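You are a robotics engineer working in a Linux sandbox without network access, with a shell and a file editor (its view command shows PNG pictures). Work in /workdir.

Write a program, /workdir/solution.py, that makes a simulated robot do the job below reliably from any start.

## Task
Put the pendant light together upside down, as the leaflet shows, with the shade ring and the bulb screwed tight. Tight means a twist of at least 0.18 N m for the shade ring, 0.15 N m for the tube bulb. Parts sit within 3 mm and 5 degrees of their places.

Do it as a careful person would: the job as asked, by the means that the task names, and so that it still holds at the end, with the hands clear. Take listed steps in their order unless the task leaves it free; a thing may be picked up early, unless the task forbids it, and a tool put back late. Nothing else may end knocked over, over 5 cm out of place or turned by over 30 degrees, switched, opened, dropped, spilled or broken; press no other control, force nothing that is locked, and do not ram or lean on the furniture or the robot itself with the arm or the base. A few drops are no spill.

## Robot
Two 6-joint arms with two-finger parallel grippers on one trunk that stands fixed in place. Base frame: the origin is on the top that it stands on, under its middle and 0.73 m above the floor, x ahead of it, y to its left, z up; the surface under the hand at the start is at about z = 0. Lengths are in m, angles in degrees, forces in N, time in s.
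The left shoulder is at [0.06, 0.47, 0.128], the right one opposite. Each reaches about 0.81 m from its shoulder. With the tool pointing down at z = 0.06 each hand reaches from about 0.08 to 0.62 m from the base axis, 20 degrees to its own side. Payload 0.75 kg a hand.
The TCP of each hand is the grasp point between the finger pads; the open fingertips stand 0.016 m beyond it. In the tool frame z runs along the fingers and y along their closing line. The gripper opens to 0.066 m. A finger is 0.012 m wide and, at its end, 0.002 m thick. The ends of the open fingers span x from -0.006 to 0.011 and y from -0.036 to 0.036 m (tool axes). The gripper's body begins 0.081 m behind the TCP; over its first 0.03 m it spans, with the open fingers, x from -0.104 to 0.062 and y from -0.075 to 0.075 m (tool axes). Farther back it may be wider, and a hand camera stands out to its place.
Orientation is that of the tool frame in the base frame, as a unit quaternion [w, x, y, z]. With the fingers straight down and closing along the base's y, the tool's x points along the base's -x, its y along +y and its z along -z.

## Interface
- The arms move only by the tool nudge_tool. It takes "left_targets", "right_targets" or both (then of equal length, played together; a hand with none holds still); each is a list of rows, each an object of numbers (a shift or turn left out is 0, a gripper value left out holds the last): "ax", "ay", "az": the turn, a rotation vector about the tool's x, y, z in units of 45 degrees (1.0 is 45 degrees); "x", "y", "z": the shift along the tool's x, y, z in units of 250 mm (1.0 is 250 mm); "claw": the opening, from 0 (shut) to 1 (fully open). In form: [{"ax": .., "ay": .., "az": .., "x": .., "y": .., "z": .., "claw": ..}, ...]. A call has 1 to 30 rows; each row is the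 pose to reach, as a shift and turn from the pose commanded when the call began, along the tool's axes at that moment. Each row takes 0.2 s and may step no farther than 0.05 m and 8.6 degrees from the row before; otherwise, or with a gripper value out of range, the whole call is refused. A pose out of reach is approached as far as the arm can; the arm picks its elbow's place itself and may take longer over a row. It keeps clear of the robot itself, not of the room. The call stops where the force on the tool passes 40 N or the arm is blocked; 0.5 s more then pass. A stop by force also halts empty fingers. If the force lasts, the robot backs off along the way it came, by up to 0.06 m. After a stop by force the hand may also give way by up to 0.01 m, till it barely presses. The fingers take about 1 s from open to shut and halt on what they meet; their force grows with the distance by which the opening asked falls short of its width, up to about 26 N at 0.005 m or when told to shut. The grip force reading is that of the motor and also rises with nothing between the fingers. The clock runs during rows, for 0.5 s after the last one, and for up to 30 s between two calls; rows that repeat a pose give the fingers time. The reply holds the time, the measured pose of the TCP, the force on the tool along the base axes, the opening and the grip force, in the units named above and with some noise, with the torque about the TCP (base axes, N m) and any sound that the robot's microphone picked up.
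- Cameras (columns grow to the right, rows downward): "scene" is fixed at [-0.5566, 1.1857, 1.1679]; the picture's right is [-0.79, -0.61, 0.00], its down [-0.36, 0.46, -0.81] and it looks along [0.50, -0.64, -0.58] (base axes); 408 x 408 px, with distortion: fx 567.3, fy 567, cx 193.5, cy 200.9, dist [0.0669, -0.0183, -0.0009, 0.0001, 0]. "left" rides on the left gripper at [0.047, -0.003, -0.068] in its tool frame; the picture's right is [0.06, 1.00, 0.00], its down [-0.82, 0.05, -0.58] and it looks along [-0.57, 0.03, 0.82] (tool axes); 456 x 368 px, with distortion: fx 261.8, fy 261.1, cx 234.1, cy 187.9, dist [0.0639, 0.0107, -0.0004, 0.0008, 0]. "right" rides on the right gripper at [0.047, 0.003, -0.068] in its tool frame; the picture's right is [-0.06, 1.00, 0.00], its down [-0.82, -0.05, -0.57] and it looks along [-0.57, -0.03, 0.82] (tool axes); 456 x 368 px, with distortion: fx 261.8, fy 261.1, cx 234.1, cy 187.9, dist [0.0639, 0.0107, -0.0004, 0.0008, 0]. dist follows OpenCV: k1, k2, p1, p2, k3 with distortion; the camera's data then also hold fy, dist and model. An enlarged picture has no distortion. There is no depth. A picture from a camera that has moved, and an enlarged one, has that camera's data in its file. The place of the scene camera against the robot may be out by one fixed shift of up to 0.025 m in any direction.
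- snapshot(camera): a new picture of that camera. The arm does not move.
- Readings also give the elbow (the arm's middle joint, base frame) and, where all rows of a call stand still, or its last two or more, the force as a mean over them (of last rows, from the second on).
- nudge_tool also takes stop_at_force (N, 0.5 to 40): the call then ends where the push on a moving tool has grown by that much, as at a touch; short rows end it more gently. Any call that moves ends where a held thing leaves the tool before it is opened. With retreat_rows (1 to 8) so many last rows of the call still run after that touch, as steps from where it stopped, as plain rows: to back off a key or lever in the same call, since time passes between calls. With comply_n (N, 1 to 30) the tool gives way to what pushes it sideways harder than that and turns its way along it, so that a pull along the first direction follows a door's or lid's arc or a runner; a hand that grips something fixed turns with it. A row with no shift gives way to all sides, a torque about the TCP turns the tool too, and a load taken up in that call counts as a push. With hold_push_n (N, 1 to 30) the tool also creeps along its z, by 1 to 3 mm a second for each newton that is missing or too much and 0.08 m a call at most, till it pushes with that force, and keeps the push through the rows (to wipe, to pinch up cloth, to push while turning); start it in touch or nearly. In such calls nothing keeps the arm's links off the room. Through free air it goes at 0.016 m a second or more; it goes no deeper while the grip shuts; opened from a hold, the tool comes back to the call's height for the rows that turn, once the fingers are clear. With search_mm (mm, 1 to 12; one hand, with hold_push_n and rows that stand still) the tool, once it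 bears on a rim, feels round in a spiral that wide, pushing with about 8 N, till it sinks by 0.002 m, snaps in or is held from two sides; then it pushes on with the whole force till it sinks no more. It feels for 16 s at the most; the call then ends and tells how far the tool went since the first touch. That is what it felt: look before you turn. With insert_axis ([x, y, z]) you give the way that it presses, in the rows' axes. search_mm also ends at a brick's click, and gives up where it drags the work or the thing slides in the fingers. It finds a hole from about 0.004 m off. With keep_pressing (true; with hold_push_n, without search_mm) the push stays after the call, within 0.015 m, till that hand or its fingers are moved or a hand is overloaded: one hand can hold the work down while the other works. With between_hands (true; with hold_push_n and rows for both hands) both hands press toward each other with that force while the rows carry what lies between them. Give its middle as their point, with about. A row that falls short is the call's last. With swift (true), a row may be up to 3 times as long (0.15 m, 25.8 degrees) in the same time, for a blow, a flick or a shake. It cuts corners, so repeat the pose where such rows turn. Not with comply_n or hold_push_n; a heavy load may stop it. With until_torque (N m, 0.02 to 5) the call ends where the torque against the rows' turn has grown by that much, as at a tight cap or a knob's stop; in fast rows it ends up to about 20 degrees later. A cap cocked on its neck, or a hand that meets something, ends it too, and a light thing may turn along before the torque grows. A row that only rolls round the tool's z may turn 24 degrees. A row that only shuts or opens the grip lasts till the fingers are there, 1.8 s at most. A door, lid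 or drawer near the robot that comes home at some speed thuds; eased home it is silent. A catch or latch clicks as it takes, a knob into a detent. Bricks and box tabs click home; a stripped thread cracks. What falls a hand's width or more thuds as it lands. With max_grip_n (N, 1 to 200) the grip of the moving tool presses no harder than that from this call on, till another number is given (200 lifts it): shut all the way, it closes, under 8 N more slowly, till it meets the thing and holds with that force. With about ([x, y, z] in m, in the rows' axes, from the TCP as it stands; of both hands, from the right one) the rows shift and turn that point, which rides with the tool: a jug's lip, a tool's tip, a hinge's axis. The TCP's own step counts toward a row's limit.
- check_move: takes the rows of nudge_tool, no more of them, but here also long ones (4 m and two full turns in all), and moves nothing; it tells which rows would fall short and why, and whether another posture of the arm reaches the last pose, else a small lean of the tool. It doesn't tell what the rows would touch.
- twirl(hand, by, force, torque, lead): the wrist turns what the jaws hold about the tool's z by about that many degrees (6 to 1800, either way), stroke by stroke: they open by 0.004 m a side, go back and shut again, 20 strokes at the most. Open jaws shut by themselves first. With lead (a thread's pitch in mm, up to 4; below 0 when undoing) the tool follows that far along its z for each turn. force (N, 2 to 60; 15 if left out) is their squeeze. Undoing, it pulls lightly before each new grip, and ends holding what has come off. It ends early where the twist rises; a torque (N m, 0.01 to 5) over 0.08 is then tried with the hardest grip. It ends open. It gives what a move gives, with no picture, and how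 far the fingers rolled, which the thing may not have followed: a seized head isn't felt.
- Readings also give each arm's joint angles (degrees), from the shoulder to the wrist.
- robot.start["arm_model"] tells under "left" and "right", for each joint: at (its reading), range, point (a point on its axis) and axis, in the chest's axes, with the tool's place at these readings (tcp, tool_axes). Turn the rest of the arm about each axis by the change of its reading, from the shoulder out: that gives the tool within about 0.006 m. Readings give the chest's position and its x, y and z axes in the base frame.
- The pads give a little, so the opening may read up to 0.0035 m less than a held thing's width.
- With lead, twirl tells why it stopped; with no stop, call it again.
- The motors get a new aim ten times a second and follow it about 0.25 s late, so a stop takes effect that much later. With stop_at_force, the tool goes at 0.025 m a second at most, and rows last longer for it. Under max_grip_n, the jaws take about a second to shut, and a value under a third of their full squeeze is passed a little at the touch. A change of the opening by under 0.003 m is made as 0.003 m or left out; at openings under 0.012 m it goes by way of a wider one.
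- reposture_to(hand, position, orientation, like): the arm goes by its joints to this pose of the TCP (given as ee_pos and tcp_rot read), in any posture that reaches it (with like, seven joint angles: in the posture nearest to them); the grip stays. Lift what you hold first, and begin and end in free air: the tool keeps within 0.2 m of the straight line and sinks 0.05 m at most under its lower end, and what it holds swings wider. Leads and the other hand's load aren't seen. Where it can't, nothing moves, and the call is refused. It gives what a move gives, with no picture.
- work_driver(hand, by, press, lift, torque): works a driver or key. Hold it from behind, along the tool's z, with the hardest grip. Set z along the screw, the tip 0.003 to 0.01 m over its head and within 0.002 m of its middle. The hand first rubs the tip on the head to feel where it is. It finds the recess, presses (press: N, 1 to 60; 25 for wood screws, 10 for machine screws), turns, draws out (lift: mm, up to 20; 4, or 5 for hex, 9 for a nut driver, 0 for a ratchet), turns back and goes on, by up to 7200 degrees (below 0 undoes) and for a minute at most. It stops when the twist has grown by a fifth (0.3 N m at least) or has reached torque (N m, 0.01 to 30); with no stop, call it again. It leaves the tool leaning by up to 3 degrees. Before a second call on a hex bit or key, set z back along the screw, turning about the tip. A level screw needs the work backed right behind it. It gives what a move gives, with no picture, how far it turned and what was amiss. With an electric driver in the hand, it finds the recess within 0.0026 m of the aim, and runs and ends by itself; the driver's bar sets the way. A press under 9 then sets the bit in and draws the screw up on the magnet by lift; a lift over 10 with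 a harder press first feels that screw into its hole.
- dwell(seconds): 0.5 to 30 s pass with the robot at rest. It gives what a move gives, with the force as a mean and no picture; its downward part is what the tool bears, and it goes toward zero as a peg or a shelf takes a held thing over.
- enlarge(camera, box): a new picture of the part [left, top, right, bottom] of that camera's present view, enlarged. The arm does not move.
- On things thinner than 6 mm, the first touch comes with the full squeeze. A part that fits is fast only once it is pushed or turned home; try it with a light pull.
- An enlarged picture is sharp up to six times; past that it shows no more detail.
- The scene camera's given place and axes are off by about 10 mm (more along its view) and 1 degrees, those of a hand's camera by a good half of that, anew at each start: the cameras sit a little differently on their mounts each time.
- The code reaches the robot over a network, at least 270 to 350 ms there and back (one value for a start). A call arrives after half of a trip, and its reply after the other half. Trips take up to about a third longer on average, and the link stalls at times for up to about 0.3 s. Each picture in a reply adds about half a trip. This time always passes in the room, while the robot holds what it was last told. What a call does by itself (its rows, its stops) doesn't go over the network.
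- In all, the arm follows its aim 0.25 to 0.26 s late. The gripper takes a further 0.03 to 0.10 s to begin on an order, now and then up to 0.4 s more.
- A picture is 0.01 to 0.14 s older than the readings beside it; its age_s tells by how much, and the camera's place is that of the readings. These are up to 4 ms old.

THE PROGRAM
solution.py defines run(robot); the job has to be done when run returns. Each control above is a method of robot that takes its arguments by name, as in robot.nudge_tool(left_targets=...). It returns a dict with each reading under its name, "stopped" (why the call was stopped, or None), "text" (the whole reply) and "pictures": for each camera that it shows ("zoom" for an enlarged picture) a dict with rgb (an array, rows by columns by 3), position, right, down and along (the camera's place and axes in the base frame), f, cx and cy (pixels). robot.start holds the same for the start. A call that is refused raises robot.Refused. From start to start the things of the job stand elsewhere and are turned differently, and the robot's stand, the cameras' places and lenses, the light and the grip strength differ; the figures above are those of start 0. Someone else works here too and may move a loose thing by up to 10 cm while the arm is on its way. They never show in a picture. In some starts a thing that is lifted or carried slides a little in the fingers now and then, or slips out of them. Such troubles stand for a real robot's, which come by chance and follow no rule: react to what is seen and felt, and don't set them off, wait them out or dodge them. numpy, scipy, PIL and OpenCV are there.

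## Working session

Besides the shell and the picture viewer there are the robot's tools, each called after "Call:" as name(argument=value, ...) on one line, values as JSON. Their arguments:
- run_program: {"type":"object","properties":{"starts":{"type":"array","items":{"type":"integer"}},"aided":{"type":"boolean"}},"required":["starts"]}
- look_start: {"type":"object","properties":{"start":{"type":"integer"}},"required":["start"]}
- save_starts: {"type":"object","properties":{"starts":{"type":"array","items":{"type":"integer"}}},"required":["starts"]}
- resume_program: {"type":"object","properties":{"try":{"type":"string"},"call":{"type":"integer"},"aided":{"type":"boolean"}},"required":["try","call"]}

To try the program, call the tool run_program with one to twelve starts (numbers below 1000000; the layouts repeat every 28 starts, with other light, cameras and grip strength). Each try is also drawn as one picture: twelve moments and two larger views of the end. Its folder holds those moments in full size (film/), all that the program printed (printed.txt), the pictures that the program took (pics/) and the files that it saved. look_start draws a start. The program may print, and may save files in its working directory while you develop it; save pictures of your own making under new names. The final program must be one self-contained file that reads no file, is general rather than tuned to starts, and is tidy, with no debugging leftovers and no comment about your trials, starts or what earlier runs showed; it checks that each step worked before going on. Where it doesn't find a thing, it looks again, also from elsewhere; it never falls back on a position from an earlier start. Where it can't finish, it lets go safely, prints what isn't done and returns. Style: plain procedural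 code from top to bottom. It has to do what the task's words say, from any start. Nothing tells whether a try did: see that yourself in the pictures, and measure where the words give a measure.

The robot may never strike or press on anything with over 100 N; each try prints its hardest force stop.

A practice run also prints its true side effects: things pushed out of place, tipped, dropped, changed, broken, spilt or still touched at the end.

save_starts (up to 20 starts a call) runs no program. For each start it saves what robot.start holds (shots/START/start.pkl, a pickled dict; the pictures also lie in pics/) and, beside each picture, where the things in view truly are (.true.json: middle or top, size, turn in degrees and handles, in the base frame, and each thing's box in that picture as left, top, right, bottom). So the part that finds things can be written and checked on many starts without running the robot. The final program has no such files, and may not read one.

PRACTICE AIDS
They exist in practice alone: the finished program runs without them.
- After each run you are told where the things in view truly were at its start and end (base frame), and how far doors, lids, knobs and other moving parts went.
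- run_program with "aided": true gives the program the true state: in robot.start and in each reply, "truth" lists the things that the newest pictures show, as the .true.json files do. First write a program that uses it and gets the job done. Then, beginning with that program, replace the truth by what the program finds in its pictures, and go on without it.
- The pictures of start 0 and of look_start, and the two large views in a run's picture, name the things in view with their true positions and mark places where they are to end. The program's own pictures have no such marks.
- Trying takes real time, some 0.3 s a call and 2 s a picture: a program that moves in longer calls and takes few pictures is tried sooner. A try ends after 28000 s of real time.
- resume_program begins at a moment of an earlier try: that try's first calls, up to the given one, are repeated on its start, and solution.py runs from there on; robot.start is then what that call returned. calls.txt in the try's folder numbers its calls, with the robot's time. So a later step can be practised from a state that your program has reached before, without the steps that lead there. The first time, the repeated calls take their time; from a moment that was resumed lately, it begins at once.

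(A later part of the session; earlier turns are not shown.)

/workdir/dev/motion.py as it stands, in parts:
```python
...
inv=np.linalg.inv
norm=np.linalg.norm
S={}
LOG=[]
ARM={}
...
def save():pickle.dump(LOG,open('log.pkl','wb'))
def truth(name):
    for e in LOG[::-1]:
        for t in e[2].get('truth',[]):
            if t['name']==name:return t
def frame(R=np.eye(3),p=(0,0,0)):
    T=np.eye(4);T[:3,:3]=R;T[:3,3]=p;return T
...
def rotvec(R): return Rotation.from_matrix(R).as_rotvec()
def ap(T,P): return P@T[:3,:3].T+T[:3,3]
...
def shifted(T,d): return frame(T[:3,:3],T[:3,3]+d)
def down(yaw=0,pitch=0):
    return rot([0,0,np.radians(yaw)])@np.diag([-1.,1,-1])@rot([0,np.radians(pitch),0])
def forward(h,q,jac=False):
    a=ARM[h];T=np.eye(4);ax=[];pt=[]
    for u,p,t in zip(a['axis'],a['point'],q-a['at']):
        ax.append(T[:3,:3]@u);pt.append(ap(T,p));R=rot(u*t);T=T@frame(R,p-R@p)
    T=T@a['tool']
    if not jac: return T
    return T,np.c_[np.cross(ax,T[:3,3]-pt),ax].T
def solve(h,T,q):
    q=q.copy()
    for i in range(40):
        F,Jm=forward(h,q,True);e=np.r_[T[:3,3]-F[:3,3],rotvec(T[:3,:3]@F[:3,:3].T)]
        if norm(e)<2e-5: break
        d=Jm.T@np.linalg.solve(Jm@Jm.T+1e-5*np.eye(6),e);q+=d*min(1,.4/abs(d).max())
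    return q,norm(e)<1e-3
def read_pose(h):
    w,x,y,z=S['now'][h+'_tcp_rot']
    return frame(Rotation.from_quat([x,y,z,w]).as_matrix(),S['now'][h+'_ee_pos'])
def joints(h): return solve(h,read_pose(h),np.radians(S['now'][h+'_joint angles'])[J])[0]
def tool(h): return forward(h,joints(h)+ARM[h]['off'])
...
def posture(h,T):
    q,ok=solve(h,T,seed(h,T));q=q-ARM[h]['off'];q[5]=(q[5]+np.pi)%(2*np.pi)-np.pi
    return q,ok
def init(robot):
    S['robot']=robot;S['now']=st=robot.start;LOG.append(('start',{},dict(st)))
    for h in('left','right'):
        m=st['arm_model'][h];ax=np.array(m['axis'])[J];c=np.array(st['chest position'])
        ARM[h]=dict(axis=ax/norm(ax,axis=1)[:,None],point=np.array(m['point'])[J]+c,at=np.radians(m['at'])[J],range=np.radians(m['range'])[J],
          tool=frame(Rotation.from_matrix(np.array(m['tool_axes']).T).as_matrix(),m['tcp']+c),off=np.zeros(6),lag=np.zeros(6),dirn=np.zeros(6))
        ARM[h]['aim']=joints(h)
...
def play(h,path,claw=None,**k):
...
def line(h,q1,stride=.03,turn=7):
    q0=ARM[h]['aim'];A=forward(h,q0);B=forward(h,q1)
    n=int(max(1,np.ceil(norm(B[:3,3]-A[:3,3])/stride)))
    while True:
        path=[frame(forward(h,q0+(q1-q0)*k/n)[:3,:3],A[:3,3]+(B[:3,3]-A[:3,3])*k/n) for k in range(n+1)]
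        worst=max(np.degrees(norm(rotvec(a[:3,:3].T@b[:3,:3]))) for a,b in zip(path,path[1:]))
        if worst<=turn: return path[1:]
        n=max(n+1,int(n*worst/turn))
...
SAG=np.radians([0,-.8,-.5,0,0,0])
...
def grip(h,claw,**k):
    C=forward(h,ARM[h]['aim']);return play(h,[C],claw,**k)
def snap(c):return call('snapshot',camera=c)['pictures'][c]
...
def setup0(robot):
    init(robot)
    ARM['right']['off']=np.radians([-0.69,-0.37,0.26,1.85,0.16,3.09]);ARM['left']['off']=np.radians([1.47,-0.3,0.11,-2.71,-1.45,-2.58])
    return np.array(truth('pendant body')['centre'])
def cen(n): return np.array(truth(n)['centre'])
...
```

View /workdir/pics/plan.png

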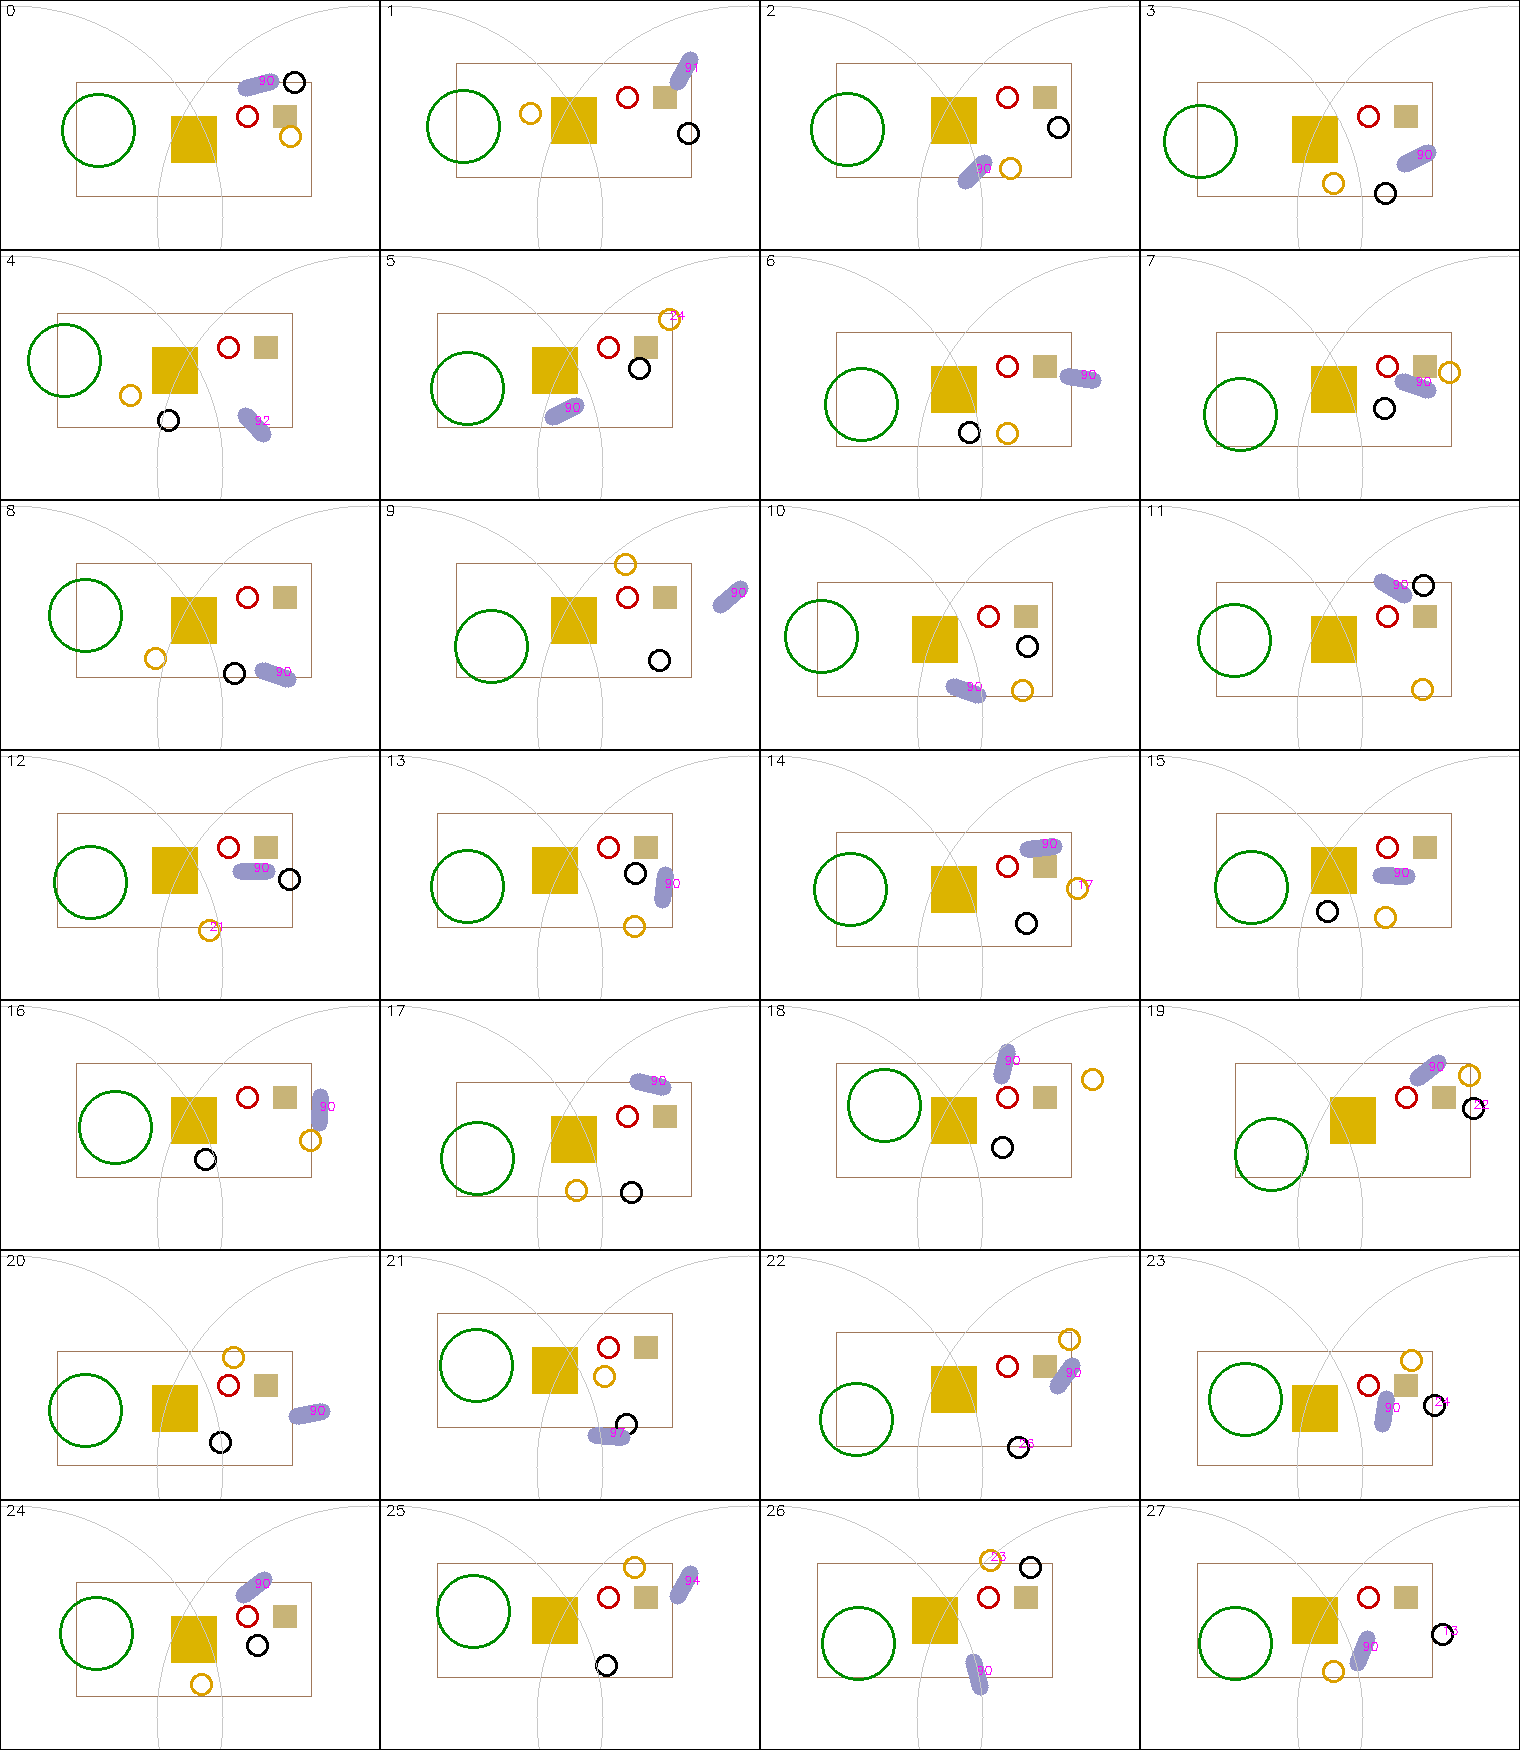

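```bash
cd /workdir; cat dev/exp7.py; cat runs/012_start0/printed.txt | cut -c1-170 | head -90
```

```text
def run(robot):
    b=setup0(robot);out=[]
    try:
        go('left',frame(down(-30),[0.25,0.37,0.24]))
        h='right';a=ARM[h]
        T=frame(down(60),[b[0],b[1],.175]);x,y,z,w=Rotation.from_matrix(T[:3,:3]).as_quat()
        call('reposture_to',hand=h,position=list(T[:3,3]),orientation=[w,x,y,z]);a['aim']=solve(h,T,joints(h))[0]
        for j,st in((0,.12),(1,.2),(2,.15),(3,.12),(4,.12)):
            for k in [1]*9+[-1]*14+[1]*5:
                q=a['aim'].copy();q[j]+=np.radians(st*k);play(h,[forward(h,q)]);a['aim']=q
                out.append((j,np.degrees(q),np.degrees(joints(h)),S['now'][h+'_ft_force']))
    finally: pickle.dump(out,open('out.pkl','wb'))
```

```bash
cd /workdir; python3 - <<'EOF'
import pickle,numpy as np
np.set_printoptions(precision=2,suppress=True,linewidth=200)
o=pickle.load(open('runs/012_start0/out.pkl','rb'))
q0=o[0][2]
for j,c,m,f in o[28:112:1]:
    if j in(2,3): print(j,c-q0,m-q0,f)
EOF
python3 - <<'EOF'
import pickle
st=pickle.load(open('/workdir/shots/0/start.pkl','rb'))
m=st['arm_model']['right']
for k,v in m.items(): print(k,v)
EOF
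```

```text
2 [-0.04 -0.4  -1.13 -0.03  0.29 -0.3 ] [-0.1   0.67 -0.64 -0.02  0.55 -0.36] [-0.7, -2.4, -0.3]
2 [-0.04 -0.4  -0.98 -0.03  0.29 -0.3 ] [-0.1   0.58 -0.53 -0.03  0.1  -0.36] [1.9, 2.2, 1.1]
2 [-0.04 -0.4  -0.83 -0.03  0.29 -0.3 ] [-0.09  0.67 -0.65 -0.06  0.3  -0.35] [1.7, 1.1, -0.1]
2 [-0.04 -0.4  -0.68 -0.03  0.29 -0.3 ] [-0.11  0.75 -0.53 -0.02  0.35 -0.36] [3.3, 4.5, 1.4]
2 [-0.04 -0.4  -0.53 -0.03  0.29 -0.3 ] [-0.08  0.7  -0.26 -0.04  0.29 -0.34] [2.0, 5.5, 1.1]
2 [-0.04 -0.4  -0.38 -0.03  0.29 -0.3 ] [-0.04  0.66  0.16 -0.13 -0.02 -0.3 ] [2.0, 4.7, 2.3]
2 [-0.04 -0.4  -0.23 -0.03  0.29 -0.3 ] [-0.07  0.7   0.14 -0.09  0.21 -0.33] [0.3, 0.0, 0.0]
2 [-0.04 -0.4  -0.08 -0.03  0.29 -0.3 ] [-0.07  0.68  0.18 -0.09  0.2  -0.33] [1.3, 1.1, 0.7]
2 [-0.04 -0.4   0.07 -0.03  0.29 -0.3 ] [-0.07  0.61  0.47 -0.02  0.07 -0.32] [2.5, 4.2, 2.4]
2 [-0.04 -0.4  -0.08 -0.03  0.29 -0.3 ] [-0.02  0.63  0.45 -0.11  0.13 -0.28] [0.9, -0.3, -0.4]
2 [-0.04 -0.4  -0.23 -0.03  0.29 -0.3 ] [-0.04  0.62  0.51 -0.17  0.41 -0.3 ] [-2.4, -2.6, -2.5]
2 [-0.04 -0.4  -0.38 -0.03  0.29 -0.3 ] [-0.1   0.66  0.41 -0.01  0.49 -0.35] [-0.5, -3.4, -1.0]
2 [-0.04 -0.4  -0.53 -0.03  0.29 -0.3 ] [-0.05  0.61  0.44 -0.06 -0.16 -0.31] [2.2, 3.2, 1.3]
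2 [-0.04 -0.4  -0.68 -0.03  0.29 -0.3 ] [-0.05  0.63  0.39 -0.12  0.19 -0.31] [-1.1, -3.8, -2.0]
2 [-0.04 -0.4  -0.83 -0.03  0.29 -0.3 ] [-0.07  0.6   0.05 -0.02  0.5  -0.33] [-2.8, -5.2, -2.2]
2 [-0.04 -0.4  -0.98 -0.03  0.29 -0.3 ] [-0.05  0.65 -0.12 -0.06  0.37 -0.31] [-1.3, -2.0, -1.0]
2 [-0.04 -0.4  -1.13 -0.03  0.29 -0.3 ] [-0.05  0.71 -0.28 -0.06  0.47 -0.31] [-2.2, -5.3, -2.3]
2 [-0.04 -0.4  -1.28 -0.03  0.29 -0.3 ] [-0.02  0.69 -0.3  -0.13  0.42 -0.29] [-0.8, -3.4, -1.4]
2 [-0.04 -0.4  -1.43 -0.03  0.29 -0.3 ] [-0.03  0.63 -0.36 -0.11  0.37 -0.29] [-2.1, -4.5, -2.6]
2 [-0.04 -0.4  -1.58 -0.03  0.29 -0.3 ] [-0.06  0.58 -0.39 -0.17  0.36 -0.32] [-1.6, -4.9, -1.9]
2 [-0.04 -0.4  -1.73 -0.03  0.29 -0.3 ] [-0.04  0.59 -1.11 -0.16  0.49 -0.31] [-2.0, -6.7, -2.0]
2 [-0.04 -0.4  -1.88 -0.03  0.29 -0.3 ] [-0.02  0.71 -1.65 -0.16  0.92 -0.29] [-1.9, -3.7, -2.0]
2 [-0.04 -0.4  -2.03 -0.03  0.29 -0.3 ] [-0.03  0.66 -1.6  -0.11  0.59 -0.3 ] [-0.9, -1.2, 0.0]
2 [-0.04 -0.4  -1.88 -0.03  0.29 -0.3 ] [-0.03  0.66 -1.62 -0.11  0.61 -0.3 ] [-0.4, -1.3, 0.4]
2 [-0.04 -0.4  -1.73 -0.03  0.29 -0.3 ] [-0.06  0.61 -1.37 -0.04 -0.07 -0.32] [2.3, 4.8, 1.8]
2 [-0.04 -0.4  -1.58 -0.03  0.29 -0.3 ] [-0.02  0.74 -1.56 -0.16  0.23 -0.28] [1.3, 2.5, 1.8]
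2 [-0.04 -0.4  -1.43 -0.03  0.29 -0.3 ] [-0.02  0.55 -0.72 -0.11 -0.17 -0.28] [-0.4, 0.5, -0.4]
2 [-0.04 -0.4  -1.28 -0.03  0.29 -0.3 ] [-0.01  0.58 -0.77 -0.14  0.01 -0.27] [1.1, 2.0, 1.3]
3 [-0.04 -0.4  -1.28  0.09  0.29 -0.3 ] [-0.01  0.59 -0.63 -0.14 -0.15 -0.27] [1.2, 5.6, 1.9]
3 [-0.04 -0.4  -1.28  0.21  0.29 -0.3 ] [-0.02  0.68 -0.77  0.16  0.11 -0.37] [0.3, 0.6, -0.5]
3 [-0.04 -0.4  -1.28  0.33  0.29 -0.3 ] [-0.02  0.68 -0.77  0.16  0.11 -0.37] [0.6, 2.2, 0.8]
3 [-0.04 -0.4  -1.28  0.45  0.29 -0.3 ] [-0.02  0.68 -0.77  0.16  0.11 -0.37] [1.5, 1.8, 0.8]
3 [-0.04 -0.4  -1.28  0.57  0.29 -0.3 ] [-0.02  0.64 -0.7   0.38  0.2  -0.36] [-0.8, -1.7, -1.8]
3 [-0.04 -0.4  -1.28  0.69  0.29 -0.3 ] [-0.02  0.67 -0.74  0.38  0.22 -0.36] [-0.4, -1.7, -1.0]
3 [-0.04 -0.4  -1.28  0.81  0.29 -0.3 ] [-0.02  0.61 -0.66  0.38  0.2  -0.36] [-0.9, -2.9, -1.0]
3 [-0.04 -0.4  -1.28  0.93  0.29 -0.3 ] [-0.02  0.61 -0.69  0.38  0.22 -0.35] [-1.0, -2.9, -1.3]
3 [-0.04 -0.4  -1.28  1.05  0.29 -0.3 ] [-0.02  0.67 -0.88  0.81  0.76 -0.33] [-3.2, -6.5, -2.6]
3 [-0.04 -0.4  -1.28  0.93  0.29 -0.3 ] [-0.06  0.56 -0.71  0.86  0.37 -0.43] [0.5, 0.4, 0.3]
3 [-0.04 -0.4  -1.28  0.81  0.29 -0.3 ] [-0.05  0.59 -0.73  0.86  0.37 -0.42] [-0.8, -2.9, -2.0]
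3 [-0.04 -0.4  -1.28  0.69  0.29 -0.3 ] [-0.05  0.59 -0.75  0.86  0.39 -0.42] [-0.9, 0.3, -0.8]
3 [-0.04 -0.4  -1.28  0.57  0.29 -0.3 ] [-0.02  0.67 -0.91  0.61  0.51 -0.4 ] [0.9, -0.8, -0.2]
3 [-0.04 -0.4  -1.28  0.45  0.29 -0.3 ] [-0.02  0.67 -0.91  0.61  0.51 -0.4 ] [0.1, -1.1, -0.4]
3 [-0.04 -0.4  -1.28  0.33  0.29 -0.3 ] [-0.02  0.65 -0.9   0.45  0.49 -0.35] [-1.1, -3.1, -1.6]
3 [-0.04 -0.4  -1.28  0.21  0.29 -0.3 ] [-0.02  0.65 -0.92  0.45  0.51 -0.35] [-0.8, -2.9, -1.5]
3 [-0.04 -0.4  -1.28  0.09  0.29 -0.3 ] [-0.01  0.64 -0.91  0.2   0.54 -0.36] [-0.7, -1.5, -0.8]
3 [-0.04 -0.4  -1.28 -0.03  0.29 -0.3 ] [-0.06  0.59 -0.84  0.29  0.46 -0.4 ] [-0.4, -0.6, -0.4]
3 [-0.04 -0.4  -1.28 -0.15  0.29 -0.3 ] [-0.02  0.61 -0.87 -0.03  0.42 -0.38] [0.5, -0.4, -0.4]
3 [-0.04 -0.4  -1.28 -0.27  0.29 -0.3 ] [-0.02  0.72 -1.1  -0.28  0.58 -0.29] [1.3, 2.3, 1.4]
3 [-0.04 -0.4  -1.28 -0.39  0.29 -0.3 ] [-0.02  0.78 -1.18 -0.28  0.6  -0.29] [1.3, 3.8, 1.4]
3 [-0.04 -0.4  -1.28 -0.51  0.29 -0.3 ] [-0.03  0.58 -0.77 -0.49  0.11 -0.31] [0.6, 1.6, 1.1]
3 [-0.04 -0.4  -1.28 -0.63  0.29 -0.3 ] [-0.01  0.69 -0.96 -0.51  0.35 -0.3 ] [-0.2, 2.6, 0.8]
3 [-0.04 -0.4  -1.28 -0.51  0.29 -0.3 ] [-0.01  0.69 -0.94 -0.51  0.33 -0.3 ] [0.2, 2.2, 0.9]
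3 [-0.04 -0.4  -1.28 -0.39  0.29 -0.3 ] [-0.01  0.69 -0.92 -0.51  0.31 -0.3 ] [0.9, 2.0, 0.8]
3 [-0.04 -0.4  -1.28 -0.27  0.29 -0.3 ] [-0.03  0.6  -0.77 -0.48  0.09 -0.3 ] [2.0, 3.7, 1.5]
3 [-0.04 -0.4  -1.28 -0.15  0.29 -0.3 ] [-0.07  0.65 -0.82 -0.17  0.15 -0.33] [0.3, 2.1, 0.7]
3 [-0.04 -0.4  -1.28 -0.03  0.29 -0.3 ] [-0.07  0.64 -0.8  -0.17  0.13 -0.33] [0.7, 2.6, 1.8]
at [38.69, -0.77, 0.0, 88.67, -0.03, 93.22, 38.41]
range [[-175.0, 175.0], [-104.0, 70.0], [0.0, 0.0], [2.0, 178.0], [-175.0, 175.0], [-105.0, 126.0], [-175.0, 175.0]]
point [[0.06, -0.47, -0.048], [0.06, -0.47, 0.0], [0.06, -0.47, 0.0], [0.1033, -0.4353, 0.3008], [0.2594, -0.3103, 0.3081], [0.3374, -0.2479, 0.3118], [0.3358, -0.2492, 0.207]]
axis [[0.0, 0.0, 1.0], [-0.6251, 0.7805, 0.0], [0.0, 0.0, 0.0], [-0.6251, 0.7805, 0.0], [0.78, 0.6247, 0.0365], [-0.6251, 0.7805, -0.0006], [-0.015, -0.0127, -0.9998]]
slides [False, False, False, False, False, False, False]
tcp [0.3344, -0.2504, 0.1121]
tool_axes [[-0.9999, -0.004, 0.0143], [-0.0042, 0.9999, -0.0127], [-0.0142, -0.0127, -0.9998]]
```

```bash
cd /workdir; cat > /tmp/chk.py <<'EOF'
exec(open('/workdir/dev/motion.py').read())
L=pickle.load(open('/workdir/runs/011_start0/log.pkl','rb'))
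class R: start=L[0][2]
init(R)
h='right'
for e in L[1:]:
    if 'right_targets' in e[1]:
        S['now']=e[2];q=np.array(e[2][h+'_joint angles'])[J]
        print(np.degrees(joints(h))-q, (forward(h,np.radians(q))[:3,3]-read_pose(h)[:3,3])*1000,q)
print()
for e in L[1:]:
    if 'left_targets' in e[1]: print(e[2]['right_ee_pos'],e[2]['right_joint angles'],e[2]['right_ft_force'])
EOF
python3 /tmp/chk.py | sed -n '15,36p;50,62p'
```

```text
[ 0.01  0.03 -0.06 -0.07  0.06  0.01] [-0.13  0.04 -0.06] [66.7 31.9 55.2 -2.1 92.6  2.8]
[-0.   -0.01 -0.04  0.   -0.03 -0.01] [-0.11 -0.2  -0.26] [66.7 31.9 55.2 -2.1 92.8  2.8]
[ 0.03 -0.08  0.1  -0.07 -0.09  0.1 ] [ 0.05  0.06 -0.22] [66.7 31.9 54.6 -2.1 93.3  2.7]
[-0.02 -0.09  0.02  0.05 -0.03  0.04] [-0.03  0.02 -0.72] [66.7 31.9 53.8 -2.1 93.5  2.7]
[-0.03 -0.04 -0.04  0.01 -0.    0.05] [-0.28  0.03 -0.56] [66.6 31.9 54.2 -2.1 92.4  2.6]
[-0.05 -0.04  0.02  0.04 -0.02 -0.09] [-0.24  0.12 -0.26] [66.6 31.9 54.7 -2.1 91.7  2.6]
[-0.07  0.01 -0.07  0.11  0.01 -0.08] [-0.28 -0.08 -0.27] [66.6 31.9 55.6 -2.1 90.9  2.6]
[-0.01 -0.03  0.05  0.01 -0.    0.  ] [-0.01  0.18  0.02] [66.6 31.9 56.5 -2.1 90.   2.6]
[ 0.01 -0.01 -0.07  0.04  0.03 -0.06] [ 0.17 -0.21 -0.39] [66.5 31.9 57.  -2.1 89.4  2.6]
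[ 0.05 -0.06  0.13  0.   -0.08  0.01] [0.45 0.01 0.12] [66.5 31.9 57.7 -1.9 88.7  2.6]
[-0.05 -0.09  0.12  0.07 -0.05 -0.07] [-0.1   0.37 -0.16] [66.6 31.9 58.4 -1.9 88.1  2.6]
[-0.04  0.   -0.01 -0.03  0.05 -0.04] [-0.38  0.3  -0.06] [66.6 31.5 59.2 -1.9 87.3  2.6]
[-0.07 -0.07  0.07  0.03  0.02 -0.06] [-0.39  0.52 -0.24] [66.6 31.3 59.6 -1.9 86.8  2.6]
[ 0.05  0.06 -0.09 -0.02  0.1   0.07] [ 0.37 -0.19  0.04] [66.5 31.  60.1 -1.9 86.3  2.6]
[ 0.02  0.05  0.    0.04 -0.01  0.05] [ 0.26 -0.16  0.48] [66.5 30.8 60.4 -1.9 85.9  2.6]
[-0.01  0.06 -0.03  0.07 -0.07  0.04] [-0.01 -0.37  0.4 ] [66.5 30.4 61.2 -1.9 85.   2.6]
[-0.   -0.09  0.11  0.06 -0.16 -0.09] [ 0.12 -0.22 -0.25] [66.5 30.3 61.6 -1.9 84.4  2.6]
[ 0.02  0.01  0.04 -0.02 -0.08 -0.  ] [ 0.09 -0.16  0.3 ] [66.5 31.9 62.7 -1.9 83.3  2.6]
[ 0.02 -0.06 -0.01  0.06  0.01  0.03] [ 0.39 -0.06 -0.57] [66.5 32.8 46.8 -1.8 98.2  2.5]
[ 0.04 -0.03  0.05  0.01 -0.07  0.07] [ 0.12 -0.16  0.15] [ 45.8 -31.2 115.2  -1.7  93.7   1.9]

[0.3344, -0.2504, 0.2401] [38.7, -0.8, 0.0, 88.7, 0.0, 93.2, 38.4] [-0.4, 0.0, 0.5]
[0.2039, -0.3313, 0.246] [45.6, -31.4, 0.0, 115.6, -1.7, 93.9, 1.7] [0.7, 1.5, 0.2]
[0.2039, -0.3314, 0.246] [45.6, -31.4, 0.0, 115.6, -1.7, 93.9, 1.7] [0.8, 1.0, 0.4]
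[0.2039, -0.3314, 0.246] [45.6, -31.4, 0.0, 115.6, -1.7, 93.9, 1.7] [0.5, 1.6, 0.7]
[0.2039, -0.3314, 0.246] [45.6, -31.4, 0.0, 115.6, -1.7, 93.9, 1.7] [0.1, 1.3, 0.5]
[0.2039, -0.3315, 0.246] [45.6, -31.4, 0.0, 115.6, -1.7, 93.9, 1.7] [-0.5, 0.7, 0.4]
[0.2039, -0.3315, 0.2459] [45.6, -31.5, 0.0, 115.6, -1.7, 93.9, 1.7] [0.6, 0.1, -0.5]
[0.2039, -0.3315, 0.2459] [45.6, -31.5, 0.0, 115.7, -1.7, 93.9, 1.7] [1.6, 1.5, 1.2]
[0.2038, -0.3316, 0.2459] [45.6, -31.5, 0.0, 115.7, -1.7, 93.9, 1.7] [0.2, 1.1, 0.1]
[0.2038, -0.3316, 0.2459] [45.6, -31.5, 0.0, 115.7, -1.7, 93.9, 1.7] [0.8, 0.5, 0.0]
[0.2038, -0.3316, 0.2459] [45.6, -31.5, 0.0, 115.7, -1.7, 93.9, 1.7] [-0.5, 1.1, 0.3]
[0.2038, -0.3317, 0.2459] [45.6, -31.5, 0.0, 115.7, -1.7, 93.9, 1.7] [0.2, 0.9, 0.2]
[0.2038, -0.3317, 0.2459] [45.6, -31.5, 0.0, 115.7, -1.7, 93.9, 1.7] [0.6, 1.3, -0.6]
[0.2038, -0.3317, 0.2459] [45.6, -31.5, 0.0, 115.7, -1.7, 93.9, 1.7] [-0.5, 1.5, 0.0]
```

```bash
cd /workdir; ls runs/011_start0/pics runs/007_start2/pics; cat dev/mont.py; python3 dev/mont.py 3 1 $(ls runs/011_start0/pics/*.png | tail -6)
```

```text
runs/007_start2/pics:
000_left.json
000_left.png
000_right.json
000_right.png
000_scene.json
000_scene.png
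005_right.json
005_right.png
006_zoom.json
006_zoom.png
007_zoom.json
007_zoom.png
010_right.json
010_right.png
011_zoom.json
011_zoom.png
015_right.json
015_right.png
016_zoom.json
016_zoom.png
018_right.json
018_right.png
019_zoom.json
019_zoom.png
023_right.json
023_right.png
024_zoom.json
024_zoom.png
027_right.json
027_right.png
028_zoom.json
028_zoom.png
032_right.json
032_right.png
033_zoom.json
033_zoom.png
035_right.json
035_right.png
036_zoom.json
036_zoom.png
040_right.json
040_right.png
041_zoom.json
041_zoom.png
044_right.json
044_right.png
045_zoom.json
045_zoom.png
047_right.json
047_right.png
048_zoom.json
048_zoom.png
053_left.json
053_left.png
054_zoom.json
054_zoom.png
057_left.json
057_left.png
058_zoom.json
058_zoom.png
062_left.json
062_left.png

runs/011_start0/pics:
000_left.json
000_left.png
000_right.json
000_right.png
000_scene.json
000_scene.png
026_right.json
026_right.png
041_right.json
041_right.png
045_right.json
045_right.png
075_left.json
075_left.png
088_left.json
088_left.png
import sys,glob,cv2,numpy as np
def mont(ims,out,cols=4,scale=1.0,labels=None):
    H=max(i.shape[0] for i in ims);W=max(i.shape[1] for i in ims)
    H=int(H*scale);W=int(W*scale)
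    o=[]
    for k,i in enumerate(ims):
        s=min(H/i.shape[0],W/i.shape[1])
        j=cv2.resize(i,None,fx=s,fy=s,interpolation=cv2.INTER_AREA if s<1 else cv2.INTER_CUBIC)
        c=np.zeros((H,W,3),np.uint8);c[:j.shape[0],:j.shape[1]]=j[:H,:W]
        cv2.putText(c,str(labels[k] if labels else k),(3,14),0,.45,(0,255,255),1);o.append(c)
    while len(o)%cols:o.append(np.zeros((H,W,3),np.uint8))
    cv2.imwrite(out,np.vstack([np.hstack(o[r:r+cols]) for r in range(0,len(o),cols)]))
if __name__=='__main__':
    cols=int(sys.argv[1]);scale=float(sys.argv[2]);fs=sys.argv[3:]
    mont([cv2.imread(f) for f in fs],'/workdir/pics/m.png',cols,scale,[f.split('/')[-1][:-4] for f in fs])
```

View /workdir/pics/m.png

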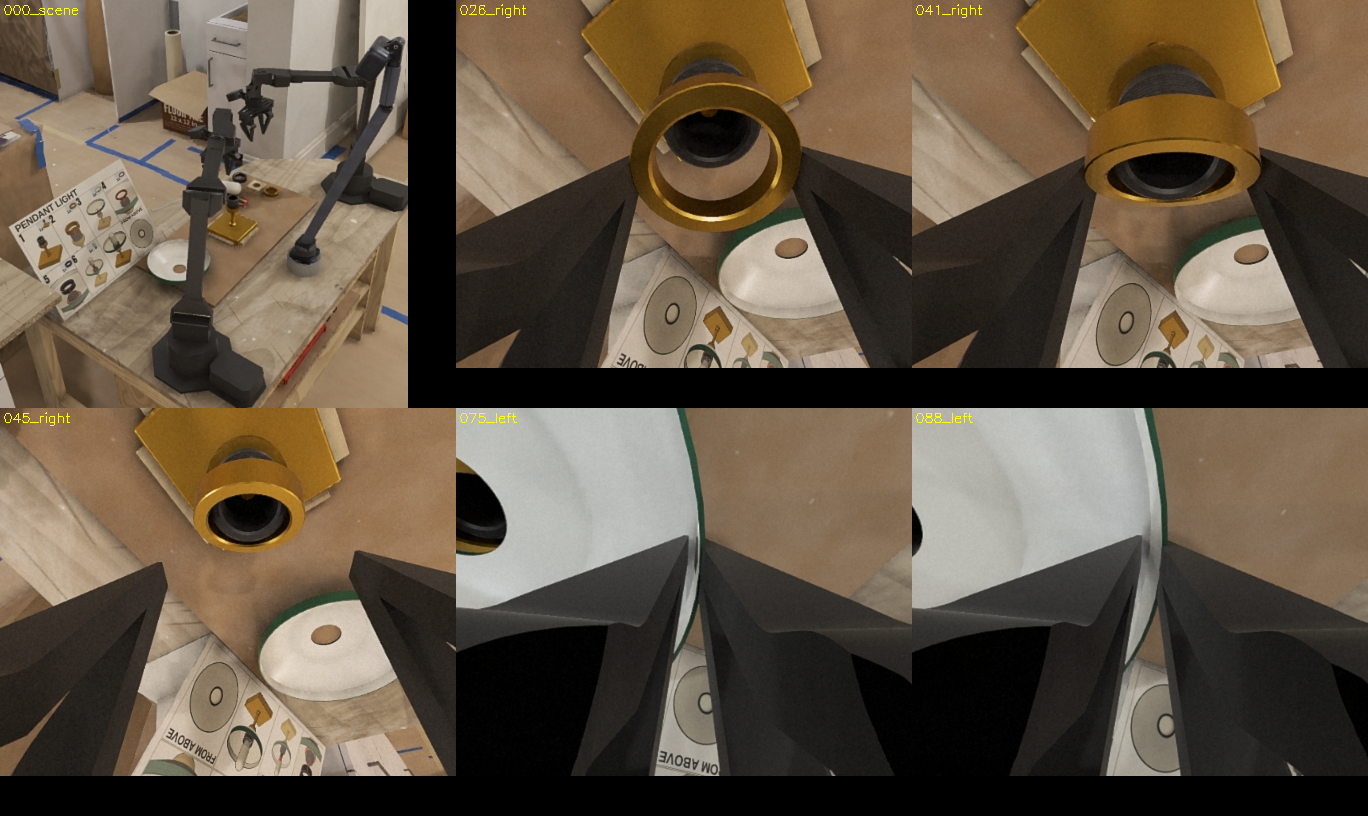

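```bash
cd /workdir; cat > dev/servo.py <<'EOF'
BAND=np.radians([.3,.6,.3,.12,.2,.3])
def drive(h,dq,claw=None,stride=.03,**k):
    "move the joints by dq from where they are, past their friction"
    a=ARM[h];q=joints(h);sag=a.setdefault('sag',SAG.copy())
    moving=abs(dq)>1e-9
    aim=np.where(moving,q+dq+sag+BAND*np.sign(dq),a['aim'])
    r=play(h,line(h,aim,stride),claw,**k)
    q1=joints(h);went=(q1-q)*np.sign(dq)>np.radians([.08,.25,.3,.2,.35,.3])
    if not r['stopped']:
        sag[went]+=np.where(abs(dq)>.02,1,.6)[went]*(aim-q1-BAND*np.sign(dq)-sag)[went]
    a['lag']=sag.copy()
    return r
def move(h,T,claw=None,stride=.03,**k):
    q,ok=posture(h,T)
    if not ok: print('UNREACHABLE',T[:3,3])
    dq=q-joints(h);dq[abs(dq)<np.radians([.08,.15,.15,.15,.15,.3])]=0
    return drive(h,dq,claw,stride,**k)
def fine(h,P,held=np.zeros(3),tol=.0006,n=6,verbose=False):
    a=ARM[h]
    for i in range(n):
        F,Jm=forward(h,joints(h)+a['off'],True);arm=F[:3,:3]@held;e=(P-F[:3,3]-arm)[:2]
        if verbose:print('    fine',e*1000)
        if norm(e)<tol:return i
        Jp=(Jm[:3]+np.cross(Jm[3:].T,arm).T)[:2]
        dq=np.zeros(6);dq[3:5]=np.linalg.solve(Jp[:,3:5],e)
        dq[abs(dq)*norm(Jp,axis=0)<.00035]=0
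        lag=a['aim']-joints(h)-a['sag']
        play(h,line(h,a['aim']+dq+(lag*dq<0)*np.sign(dq)*BAND*.5))
    return n
EOF
cat > dev/exp8.py <<'EOF'
def run(robot):
    b=setup0(robot);rng=np.random.default_rng(0)
    move('left',frame(down(-30),[0.25,0.37,0.24]))
    h='right'
    for i in range(7):
        P=np.r_[b[:2]+rng.normal(0,.015,2),.2];R=down(60+rng.normal(0,20))
        move(h,frame(R,P+[0,0,.03]+np.r_[rng.normal(0,.02,2),0]));s=''
        for dz in(.02,.01,0):
            move(h,frame(R,P+[0,0,dz]),stride=.01);s+=str((P+[0,0,dz]-tool(h)[:3,3])*1000)
        print(s)
        k=fine(h,P,verbose=True);print(k,(P-tool(h)[:3,3])*1000,np.degrees(rotvec(R@tool(h)[:3,:3].T)))
        s=''
        for j in range(3):
            if i%2: play(h,[shifted(forward(h,ARM[h]['aim']),[0,0,-.004])])
            else:
                q=ARM[h]['aim'].copy();q[1]+=.004/.5;play(h,[forward(h,q)])
            s+=str((P-tool(h)[:3,3])*1000)
        print('  cart' if i%2 else '  shoulder',s)
EOF
cat dev/motion.py dev/servo.py dev/exp8.py > solution.py
```

```text
(no output)
```

Call:
run_program(starts=[0], aided=true)

```text
start 0: the program ran to its end; ended at 93 s after 74 calls; force stops 0; side effects: none; picture: runs/013_start0/film.png
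truly, at the start (base frame, m): brass collar middle [0.272, -0.264, 0.018], turned 95.0 degrees; enamel shade middle [0.287, 0.24, 0.034], turned 14.0 degrees; fibre washer middle [0.325, -0.15, 0.022], turned -90.0 degrees; shade ring middle [0.414, -0.275, 0.019], turned 67.0 degrees; tube bulb middle [0.408, -0.18, 0.034], turned 105.0 degrees; pendant body middle [0.265, -0.01, 0.077], turned -90.0 degrees; light kit board middle [0.265, -0.01, 0.017], turned -90.0 degrees; leaflet middle [0.518, 0.37, 0.133], turned -90.0 degrees
truly, at the end (base frame, m): brass collar middle [0.272, -0.264, 0.018], turned 95.0 degrees; enamel shade middle [0.287, 0.24, 0.034], turned 14.0 degrees; fibre washer middle [0.325, -0.15, 0.022], turned -90.0 degrees; shade ring middle [0.414, -0.275, 0.019], turned 67.0 degrees; tube bulb middle [0.408, -0.18, 0.034], turned 105.0 degrees; pendant body middle [0.265, -0.01, 0.077], turned -90.0 degrees; light kit board middle [0.265, -0.01, 0.017], turned -90.0 degrees; leaflet middle [0.518, 0.37, 0.133], turned -90.0 degrees
[-1.44 -0.66 -0.31][-0.1  -1.7   1.23][-0.61  0.98  1.93]
    fine [-0.61  0.98]
    fine [-0.21  0.17]
1 [-0.21  0.17  2.69] [-0.09 -0.05  0.14]
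  shoulder [0.2  0.77 4.7 ][ 0.29 -0.03  4.49][0.6  0.47 4.59]
[-1.03  1.33 -5.82][-1.93 -1.92  1.3 ][1.32 0.36 0.06]
    fine [1.32 0.36]
    fine [0.54 0.46]
    fine [0.54 0.47]
    fine [-0.07 -1.53]
    fine [0.65 0.37]
    fine [0.46 0.37]
5 [0.46 0.37 0.42] [-0.49  0.75  0.27]
  cart [ 0.26 -0.23  2.51][-0.02 -0.25  7.81][ 0.1  -0.26 12.22]
[-0.52  1.05  0.39][-0.52 -1.77 -0.59][ 0.14 -0.8   3.72]
    fine [ 0.14 -0.8 ]
    fine [0.15 1.6 ]
    fine [ 0.05 -0.19]
2 [ 0.05 -0.19  4.14] [0.22 0.26 0.13]
  shoulder [-0.05 -0.59  4.05][0.25 0.1  4.05][0.55 0.59 6.03]
[-0.75 -1.94 -0.45][-0.17  0.53 -0.43][ 0.17  1.7  -0.71]
    fine [0.17 1.7 ]
    fine [0.67 1.2 ]
    fine [-0.35 -1.09]
    fine [-0.45 -0.89]
    fine [0.58 1.89]
    fine [-0.64 -0.59]
6 [-0.44  0.1  -0.93] [-0.73  0.09 -0.13]
  cart [-0.64 -0.4   2.97][-0.74 -0.81  4.77][-0.63 -0.22 11.17]
UNREACHABLE [0.27 0.03 0.23]
[ 2.25  3.12 12.75][-1.17 -1.07 -1.63][-3.72 -9.17 -9.68]
    fine [-3.72 -9.17]
    fine [-0.81 -2.57]
    fine [-0.03  0.43]
2 [-0.03  0.43 -7.47] [ 3.19 -1.11  0.08]
  shoulder [ 1.47  1.62 -7.31][ 0.97  0.12 -4.41][0.22 0.41 0.89]
[   6.55   15.5  -141.27][   9.92   17.07 -163.66][   5.32   11.77 -167.42]
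    fine [ 5.32 11.77]
    fine [-0.67 -1.84]
    fine [0.89 2.36]
    fine [0.67 2.06]
    fine [-1.9  -4.24]
    fine [1.68 3.28]
6 [  -0.35   -0.99 -177.02] [-19.57   8.96  -0.35]
  cart [  -2.24   -4.45 -166.49][  -2.17   -4.26 -163.26][  -2.11   -3.87 -159.22]
[-2.07 -2.29 -2.34][ 0.3   0.47 -0.35][ 0.24  1.45 -1.13]
    fine [0.24 1.45]
    fine [-1.26  0.16]
    fine [-0.16  0.15]
2 [-0.16  0.15 -1.33] [-0.61  0.29 -0.19]
  shoulder [-0.06 -0.25 -0.43][ 0.15  0.75 -0.13][-0.06  0.35 -0.03]
```

```bash
cd /workdir; cat >> dev/servo.py <<'EOF'
def ckpt(tag):
    pickle.dump(ARM,open('/workdir/dev/ck_%s.pkl'%tag,'wb'));print('CKPT',tag,'call',len(LOG)-1+S.get('base',0))
def resume(robot,tag):
    S['robot']=robot;S['now']=robot.start;LOG.append(('start',{},dict(robot.start)));ARM.update(pickle.load(open('/workdir/dev/ck_%s.pkl'%tag,'rb')))
    return cen('pendant body')
def heldoff(h,n): return ap(inv(tool(h)),cen(n))
def take(h,n,R,z,x=.0035,claw=1,at=None):
    c=(cen(n) if at is None else at)-R[:,0]*x
    move(h,frame(R,[c[0],c[1],z+.06]),claw=claw);move(h,frame(R,[c[0],c[1],z+.025]),stride=.015);fine(h,c,tol=.001);move(h,frame(R,[c[0],c[1],z]),stride=.01)
    if abs(tool(h)[2,3]-z)>.0015:move(h,frame(R,[c[0],c[1],z]),stride=.01)
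    fine(h,c,tol=.001)
    grip(h,0,max_grip_n=200);rep(h,'grip',n)
    move(h,frame(R,[c[0],c[1],z+.02]),stride=.006)
    r=move(h,frame(R,[c[0],c[1],.2]),stride=.02);rep(h,'up',n)
    assert not r['stopped']
def fit(h,n,R,b,touch,seat,dz=.004):
    P=np.r_[b[:2],touch];d=heldoff(h,n)
    move(h,frame(R,np.r_[(P-R@d)[:2],tool(h)[2,3]]));ds=[]
    for up in(.022,.014,.007):
        ds.append(heldoff(h,n));d=np.mean(ds,0)
        move(h,frame(R,P-R@d+[0,0,up]),stride=.01)
    for i in range(2):
        ds.append(heldoff(h,n));d=np.mean(ds,0);fine(h,P,d)
    rep(h,'over',n);print(' held',d*1000);snap(h)
    for i in range(int((touch-seat+.012)/dz)):
        play(h,[shifted(forward(h,ARM[h]['aim']),[0,0,-dz])]);rep(h,' low',n)
        if cen(n)[2]<seat+.0015:break
def free(h,n,claw=1,z=.2):
    grip(h,claw);rep(h,'open',n);T=tool(h);T[2,3]=z;move(h,T,stride=.015);rep(h,'left',n)
def rep(h,tag,*names):
    r=S['now'];print(tag,'tcp',np.round(tool(h)[:3,3]*1000,1),'F',r[h+'_ft_force'],'w',r[h+'_grip_width'],*[(truth(n)['centre'],truth(n)['tilt'],truth(n)['yaw']) for n in names])
EOF
cat > dev/exp9.py <<'EOF'
def run(robot):
    b=setup0(robot)
    try:
        move('left',frame(down(-30),[0.25,0.37,0.24]))
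        h='right';n='brass collar'
        take(h,n,down(10),.030);fit(h,n,down(60),b,.148,.118);free(h,n)
        move(h,frame(down(40),[.2,-.33,.24]));ckpt('collar')
        h='left';n='enamel shade';c=cen(n);u=np.array([.06,.47,0])-b;u[2]=0;u/=norm(u)
        R=down(np.degrees(np.arctan2(u[1],u[0]))-90)
        take(h,n,R,.058,claw=.4,at=c+u*.094);fit(h,n,R,b,.142+.0215,.124+.0215);free(h,n,.4,.22)
        move('left',frame(down(-30),[0.25,0.37,0.24]));ckpt('shade')
        h='right';n='fibre washer'
        take(h,n,down(0),.033);fit(h,n,down(60),b,.144,.130);free(h,n);ckpt('washer')
        n='shade ring'
        take(h,n,down(90),.031);ckpt('ringheld');fit(h,n,down(60),b,.149,.148);snap(h);ckpt('ringon')
    finally: save()
EOF
cat dev/motion.py dev/servo.py dev/exp9.py > solution.py
```

```text
(no output)
```

Call:
run_program(starts=[0], aided=true)

```text
start 0: the program ran to its end; ended at 166 s after 117 calls; force stops 1, the hardest at 42 N; side effects: pd body tipped; pd shade is still touched; picture: runs/014_start0/film.png
truly, at the start (base frame, m): brass collar middle [0.272, -0.264, 0.018], turned 95.0 degrees; enamel shade middle [0.287, 0.24, 0.034], turned 14.0 degrees; fibre washer middle [0.325, -0.15, 0.022], turned -90.0 degrees; shade ring middle [0.414, -0.275, 0.019], turned 67.0 degrees; tube bulb middle [0.408, -0.18, 0.034], turned 105.0 degrees; pendant body middle [0.265, -0.01, 0.077], turned -90.0 degrees; light kit board middle [0.265, -0.01, 0.017], turned -90.0 degrees; leaflet middle [0.518, 0.37, 0.133], turned -90.0 degrees
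truly, at the end (base frame, m): brass collar middle [0.285, -0.189, 0.036], turned -152.0 degrees; enamel shade middle [0.054, 0.133, 0.028], turned 1.0 degrees; fibre washer middle [0.044, 0.161, 0.01], turned 15.0 degrees; shade ring middle [0.414, -0.274, 0.019], turned 67.0 degrees; tube bulb middle [0.4, -0.153, 0.034], turned 107.0 degrees; leaflet middle [0.518, 0.37, 0.133], turned -90.0 degrees; light kit board middle [0.265, -0.01, 0.017], turned -90.0 degrees; pendant body middle [0.276, -0.148, 0.057], turned 90.0 degrees
 197.2] F [2.2, -4.3, 0.1] w 0.0026 ([0.265, -0.011, 0.163], 2, 13.0)
 low tcp [232.3  74.7 193.1] F [2.5, -3.9, 0.1] w 0.0026 ([0.265, -0.011, 0.159], 2, 13.0)
 low tcp [232.4  74.5 189.6] F [2.0, -4.6, 0.2] w 0.0026 ([0.265, -0.011, 0.155], 2, 13.0)
 low tcp [232.2  75.  186.5] F [1.1, -4.5, 1.1] w 0.0026 ([0.265, -0.011, 0.152], 2, 13.0)
 low tcp [232.   75.4 181.5] F [3.1, -3.4, 0.7] w 0.0026 ([0.265, -0.011, 0.147], 2, 13.0)
open tcp [232.4  74.5 180.6] F [3.4, -6.0, 0.5] w 0.0266 ([0.265, -0.01, 0.146], 0, 13.0)
left tcp [231.4  76.6 222. ] F [-1.3, 1.3, -2.4] w 0.0266 ([0.265, -0.01, 0.146], 0, 13.0)
CKPT shade call 62
grip tcp [ 327.8 -149.2   29.8] F [-0.3, -7.0, 8.4] w 0.0528 ([0.324, -0.149, 0.022], 0, -90.0)
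up tcp [ 319.3 -142.6  201.9] F [0.4, 0.2, -3.0] w 0.0518 ([0.316, -0.143, 0.195], 2, -78.0)
over tcp [266.7  -5.8 161.2] F [2.0, 1.4, 1.3] w 0.0518 ([0.265, -0.01, 0.154], 2, -19.0)
 held [ 4.61 -0.39  7.36]
 low tcp [266.7  -6.5 156.1] F [1.4, 2.0, 1.6] w 0.0518 ([0.264, -0.011, 0.149], 2, -19.0)
 low tcp [266.6  -6.5 151.9] F [1.9, 2.9, 2.1] w 0.0518 ([0.264, -0.011, 0.145], 2, -19.0)
 low tcp [266.4  -6.2 148.1] F [1.2, 3.0, 2.8] w 0.0518 ([0.264, -0.01, 0.141], 6, -19.0)
 low tcp [266.7  -5.7 144.6] F [0.3, 1.3, 2.0] w 0.0518 ([0.264, -0.01, 0.137], 6, -19.0)
 low tcp [266.7  -5.5 143.9] F [1.2, 2.5, 12.1] w 0.0518 ([0.264, -0.01, 0.137], 6, -19.0)
 low tcp [266.7  -5.5 144. ] F [1.3, 3.6, 13.8] w 0.0518 ([0.264, -0.01, 0.137], 7, -19.0)
open tcp [262.7  -3.3 144.1] F [-0.8, 2.3, 10.0] w 0.0653 ([0.264, -0.009, 0.129], 0, -17.0)
left tcp [263.3  -5.7 198.8] F [-2.9, -7.2, -2.9] w 0.0659 ([0.264, -0.01, 0.129], 0, -18.0)
CKPT washer call 90
stopped stopped in row 1 (right hand): the force on the tool passed its limit at 42 N (the readings are from after the stop); the commanded pose is now the measured one
grip tcp [ 416.4 -269.6   49.5] F [1.6, 0.5, 3.0] w 0.0074 ([0.414, -0.274, 0.019], 0, 67.0)
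up tcp [ 415.7 -269.9  191.5] F [0.2, 0.0, -4.0] w 0.0026 ([0.414, -0.274, 0.019], 0, 67.0)
CKPT ringheld call 100
UNREACHABLE [0.12 0.26 0.34]
stopped stopped in row 19 (right hand): the held thing left the tool; the commanded pose is now the measured one
UNREACHABLE [0.03 0.29 0.35]
UNREACHABLE [-0.02  0.3   0.34]
over tcp [-23.8 177.8 239.6] F [-1.0, 12.3, 3.2] w 0.0 ([0.414, -0.274, 0.019], 0, 67.0)
 held [ 132.17 -465.52  128.89]
 low tcp [-23.5 177.5 235.3] F [-1.3, 12.6, 4.3] w 0.0 ([0.414, -0.274, 0.019], 0, 67.0)
CKPT ringon call 117
```

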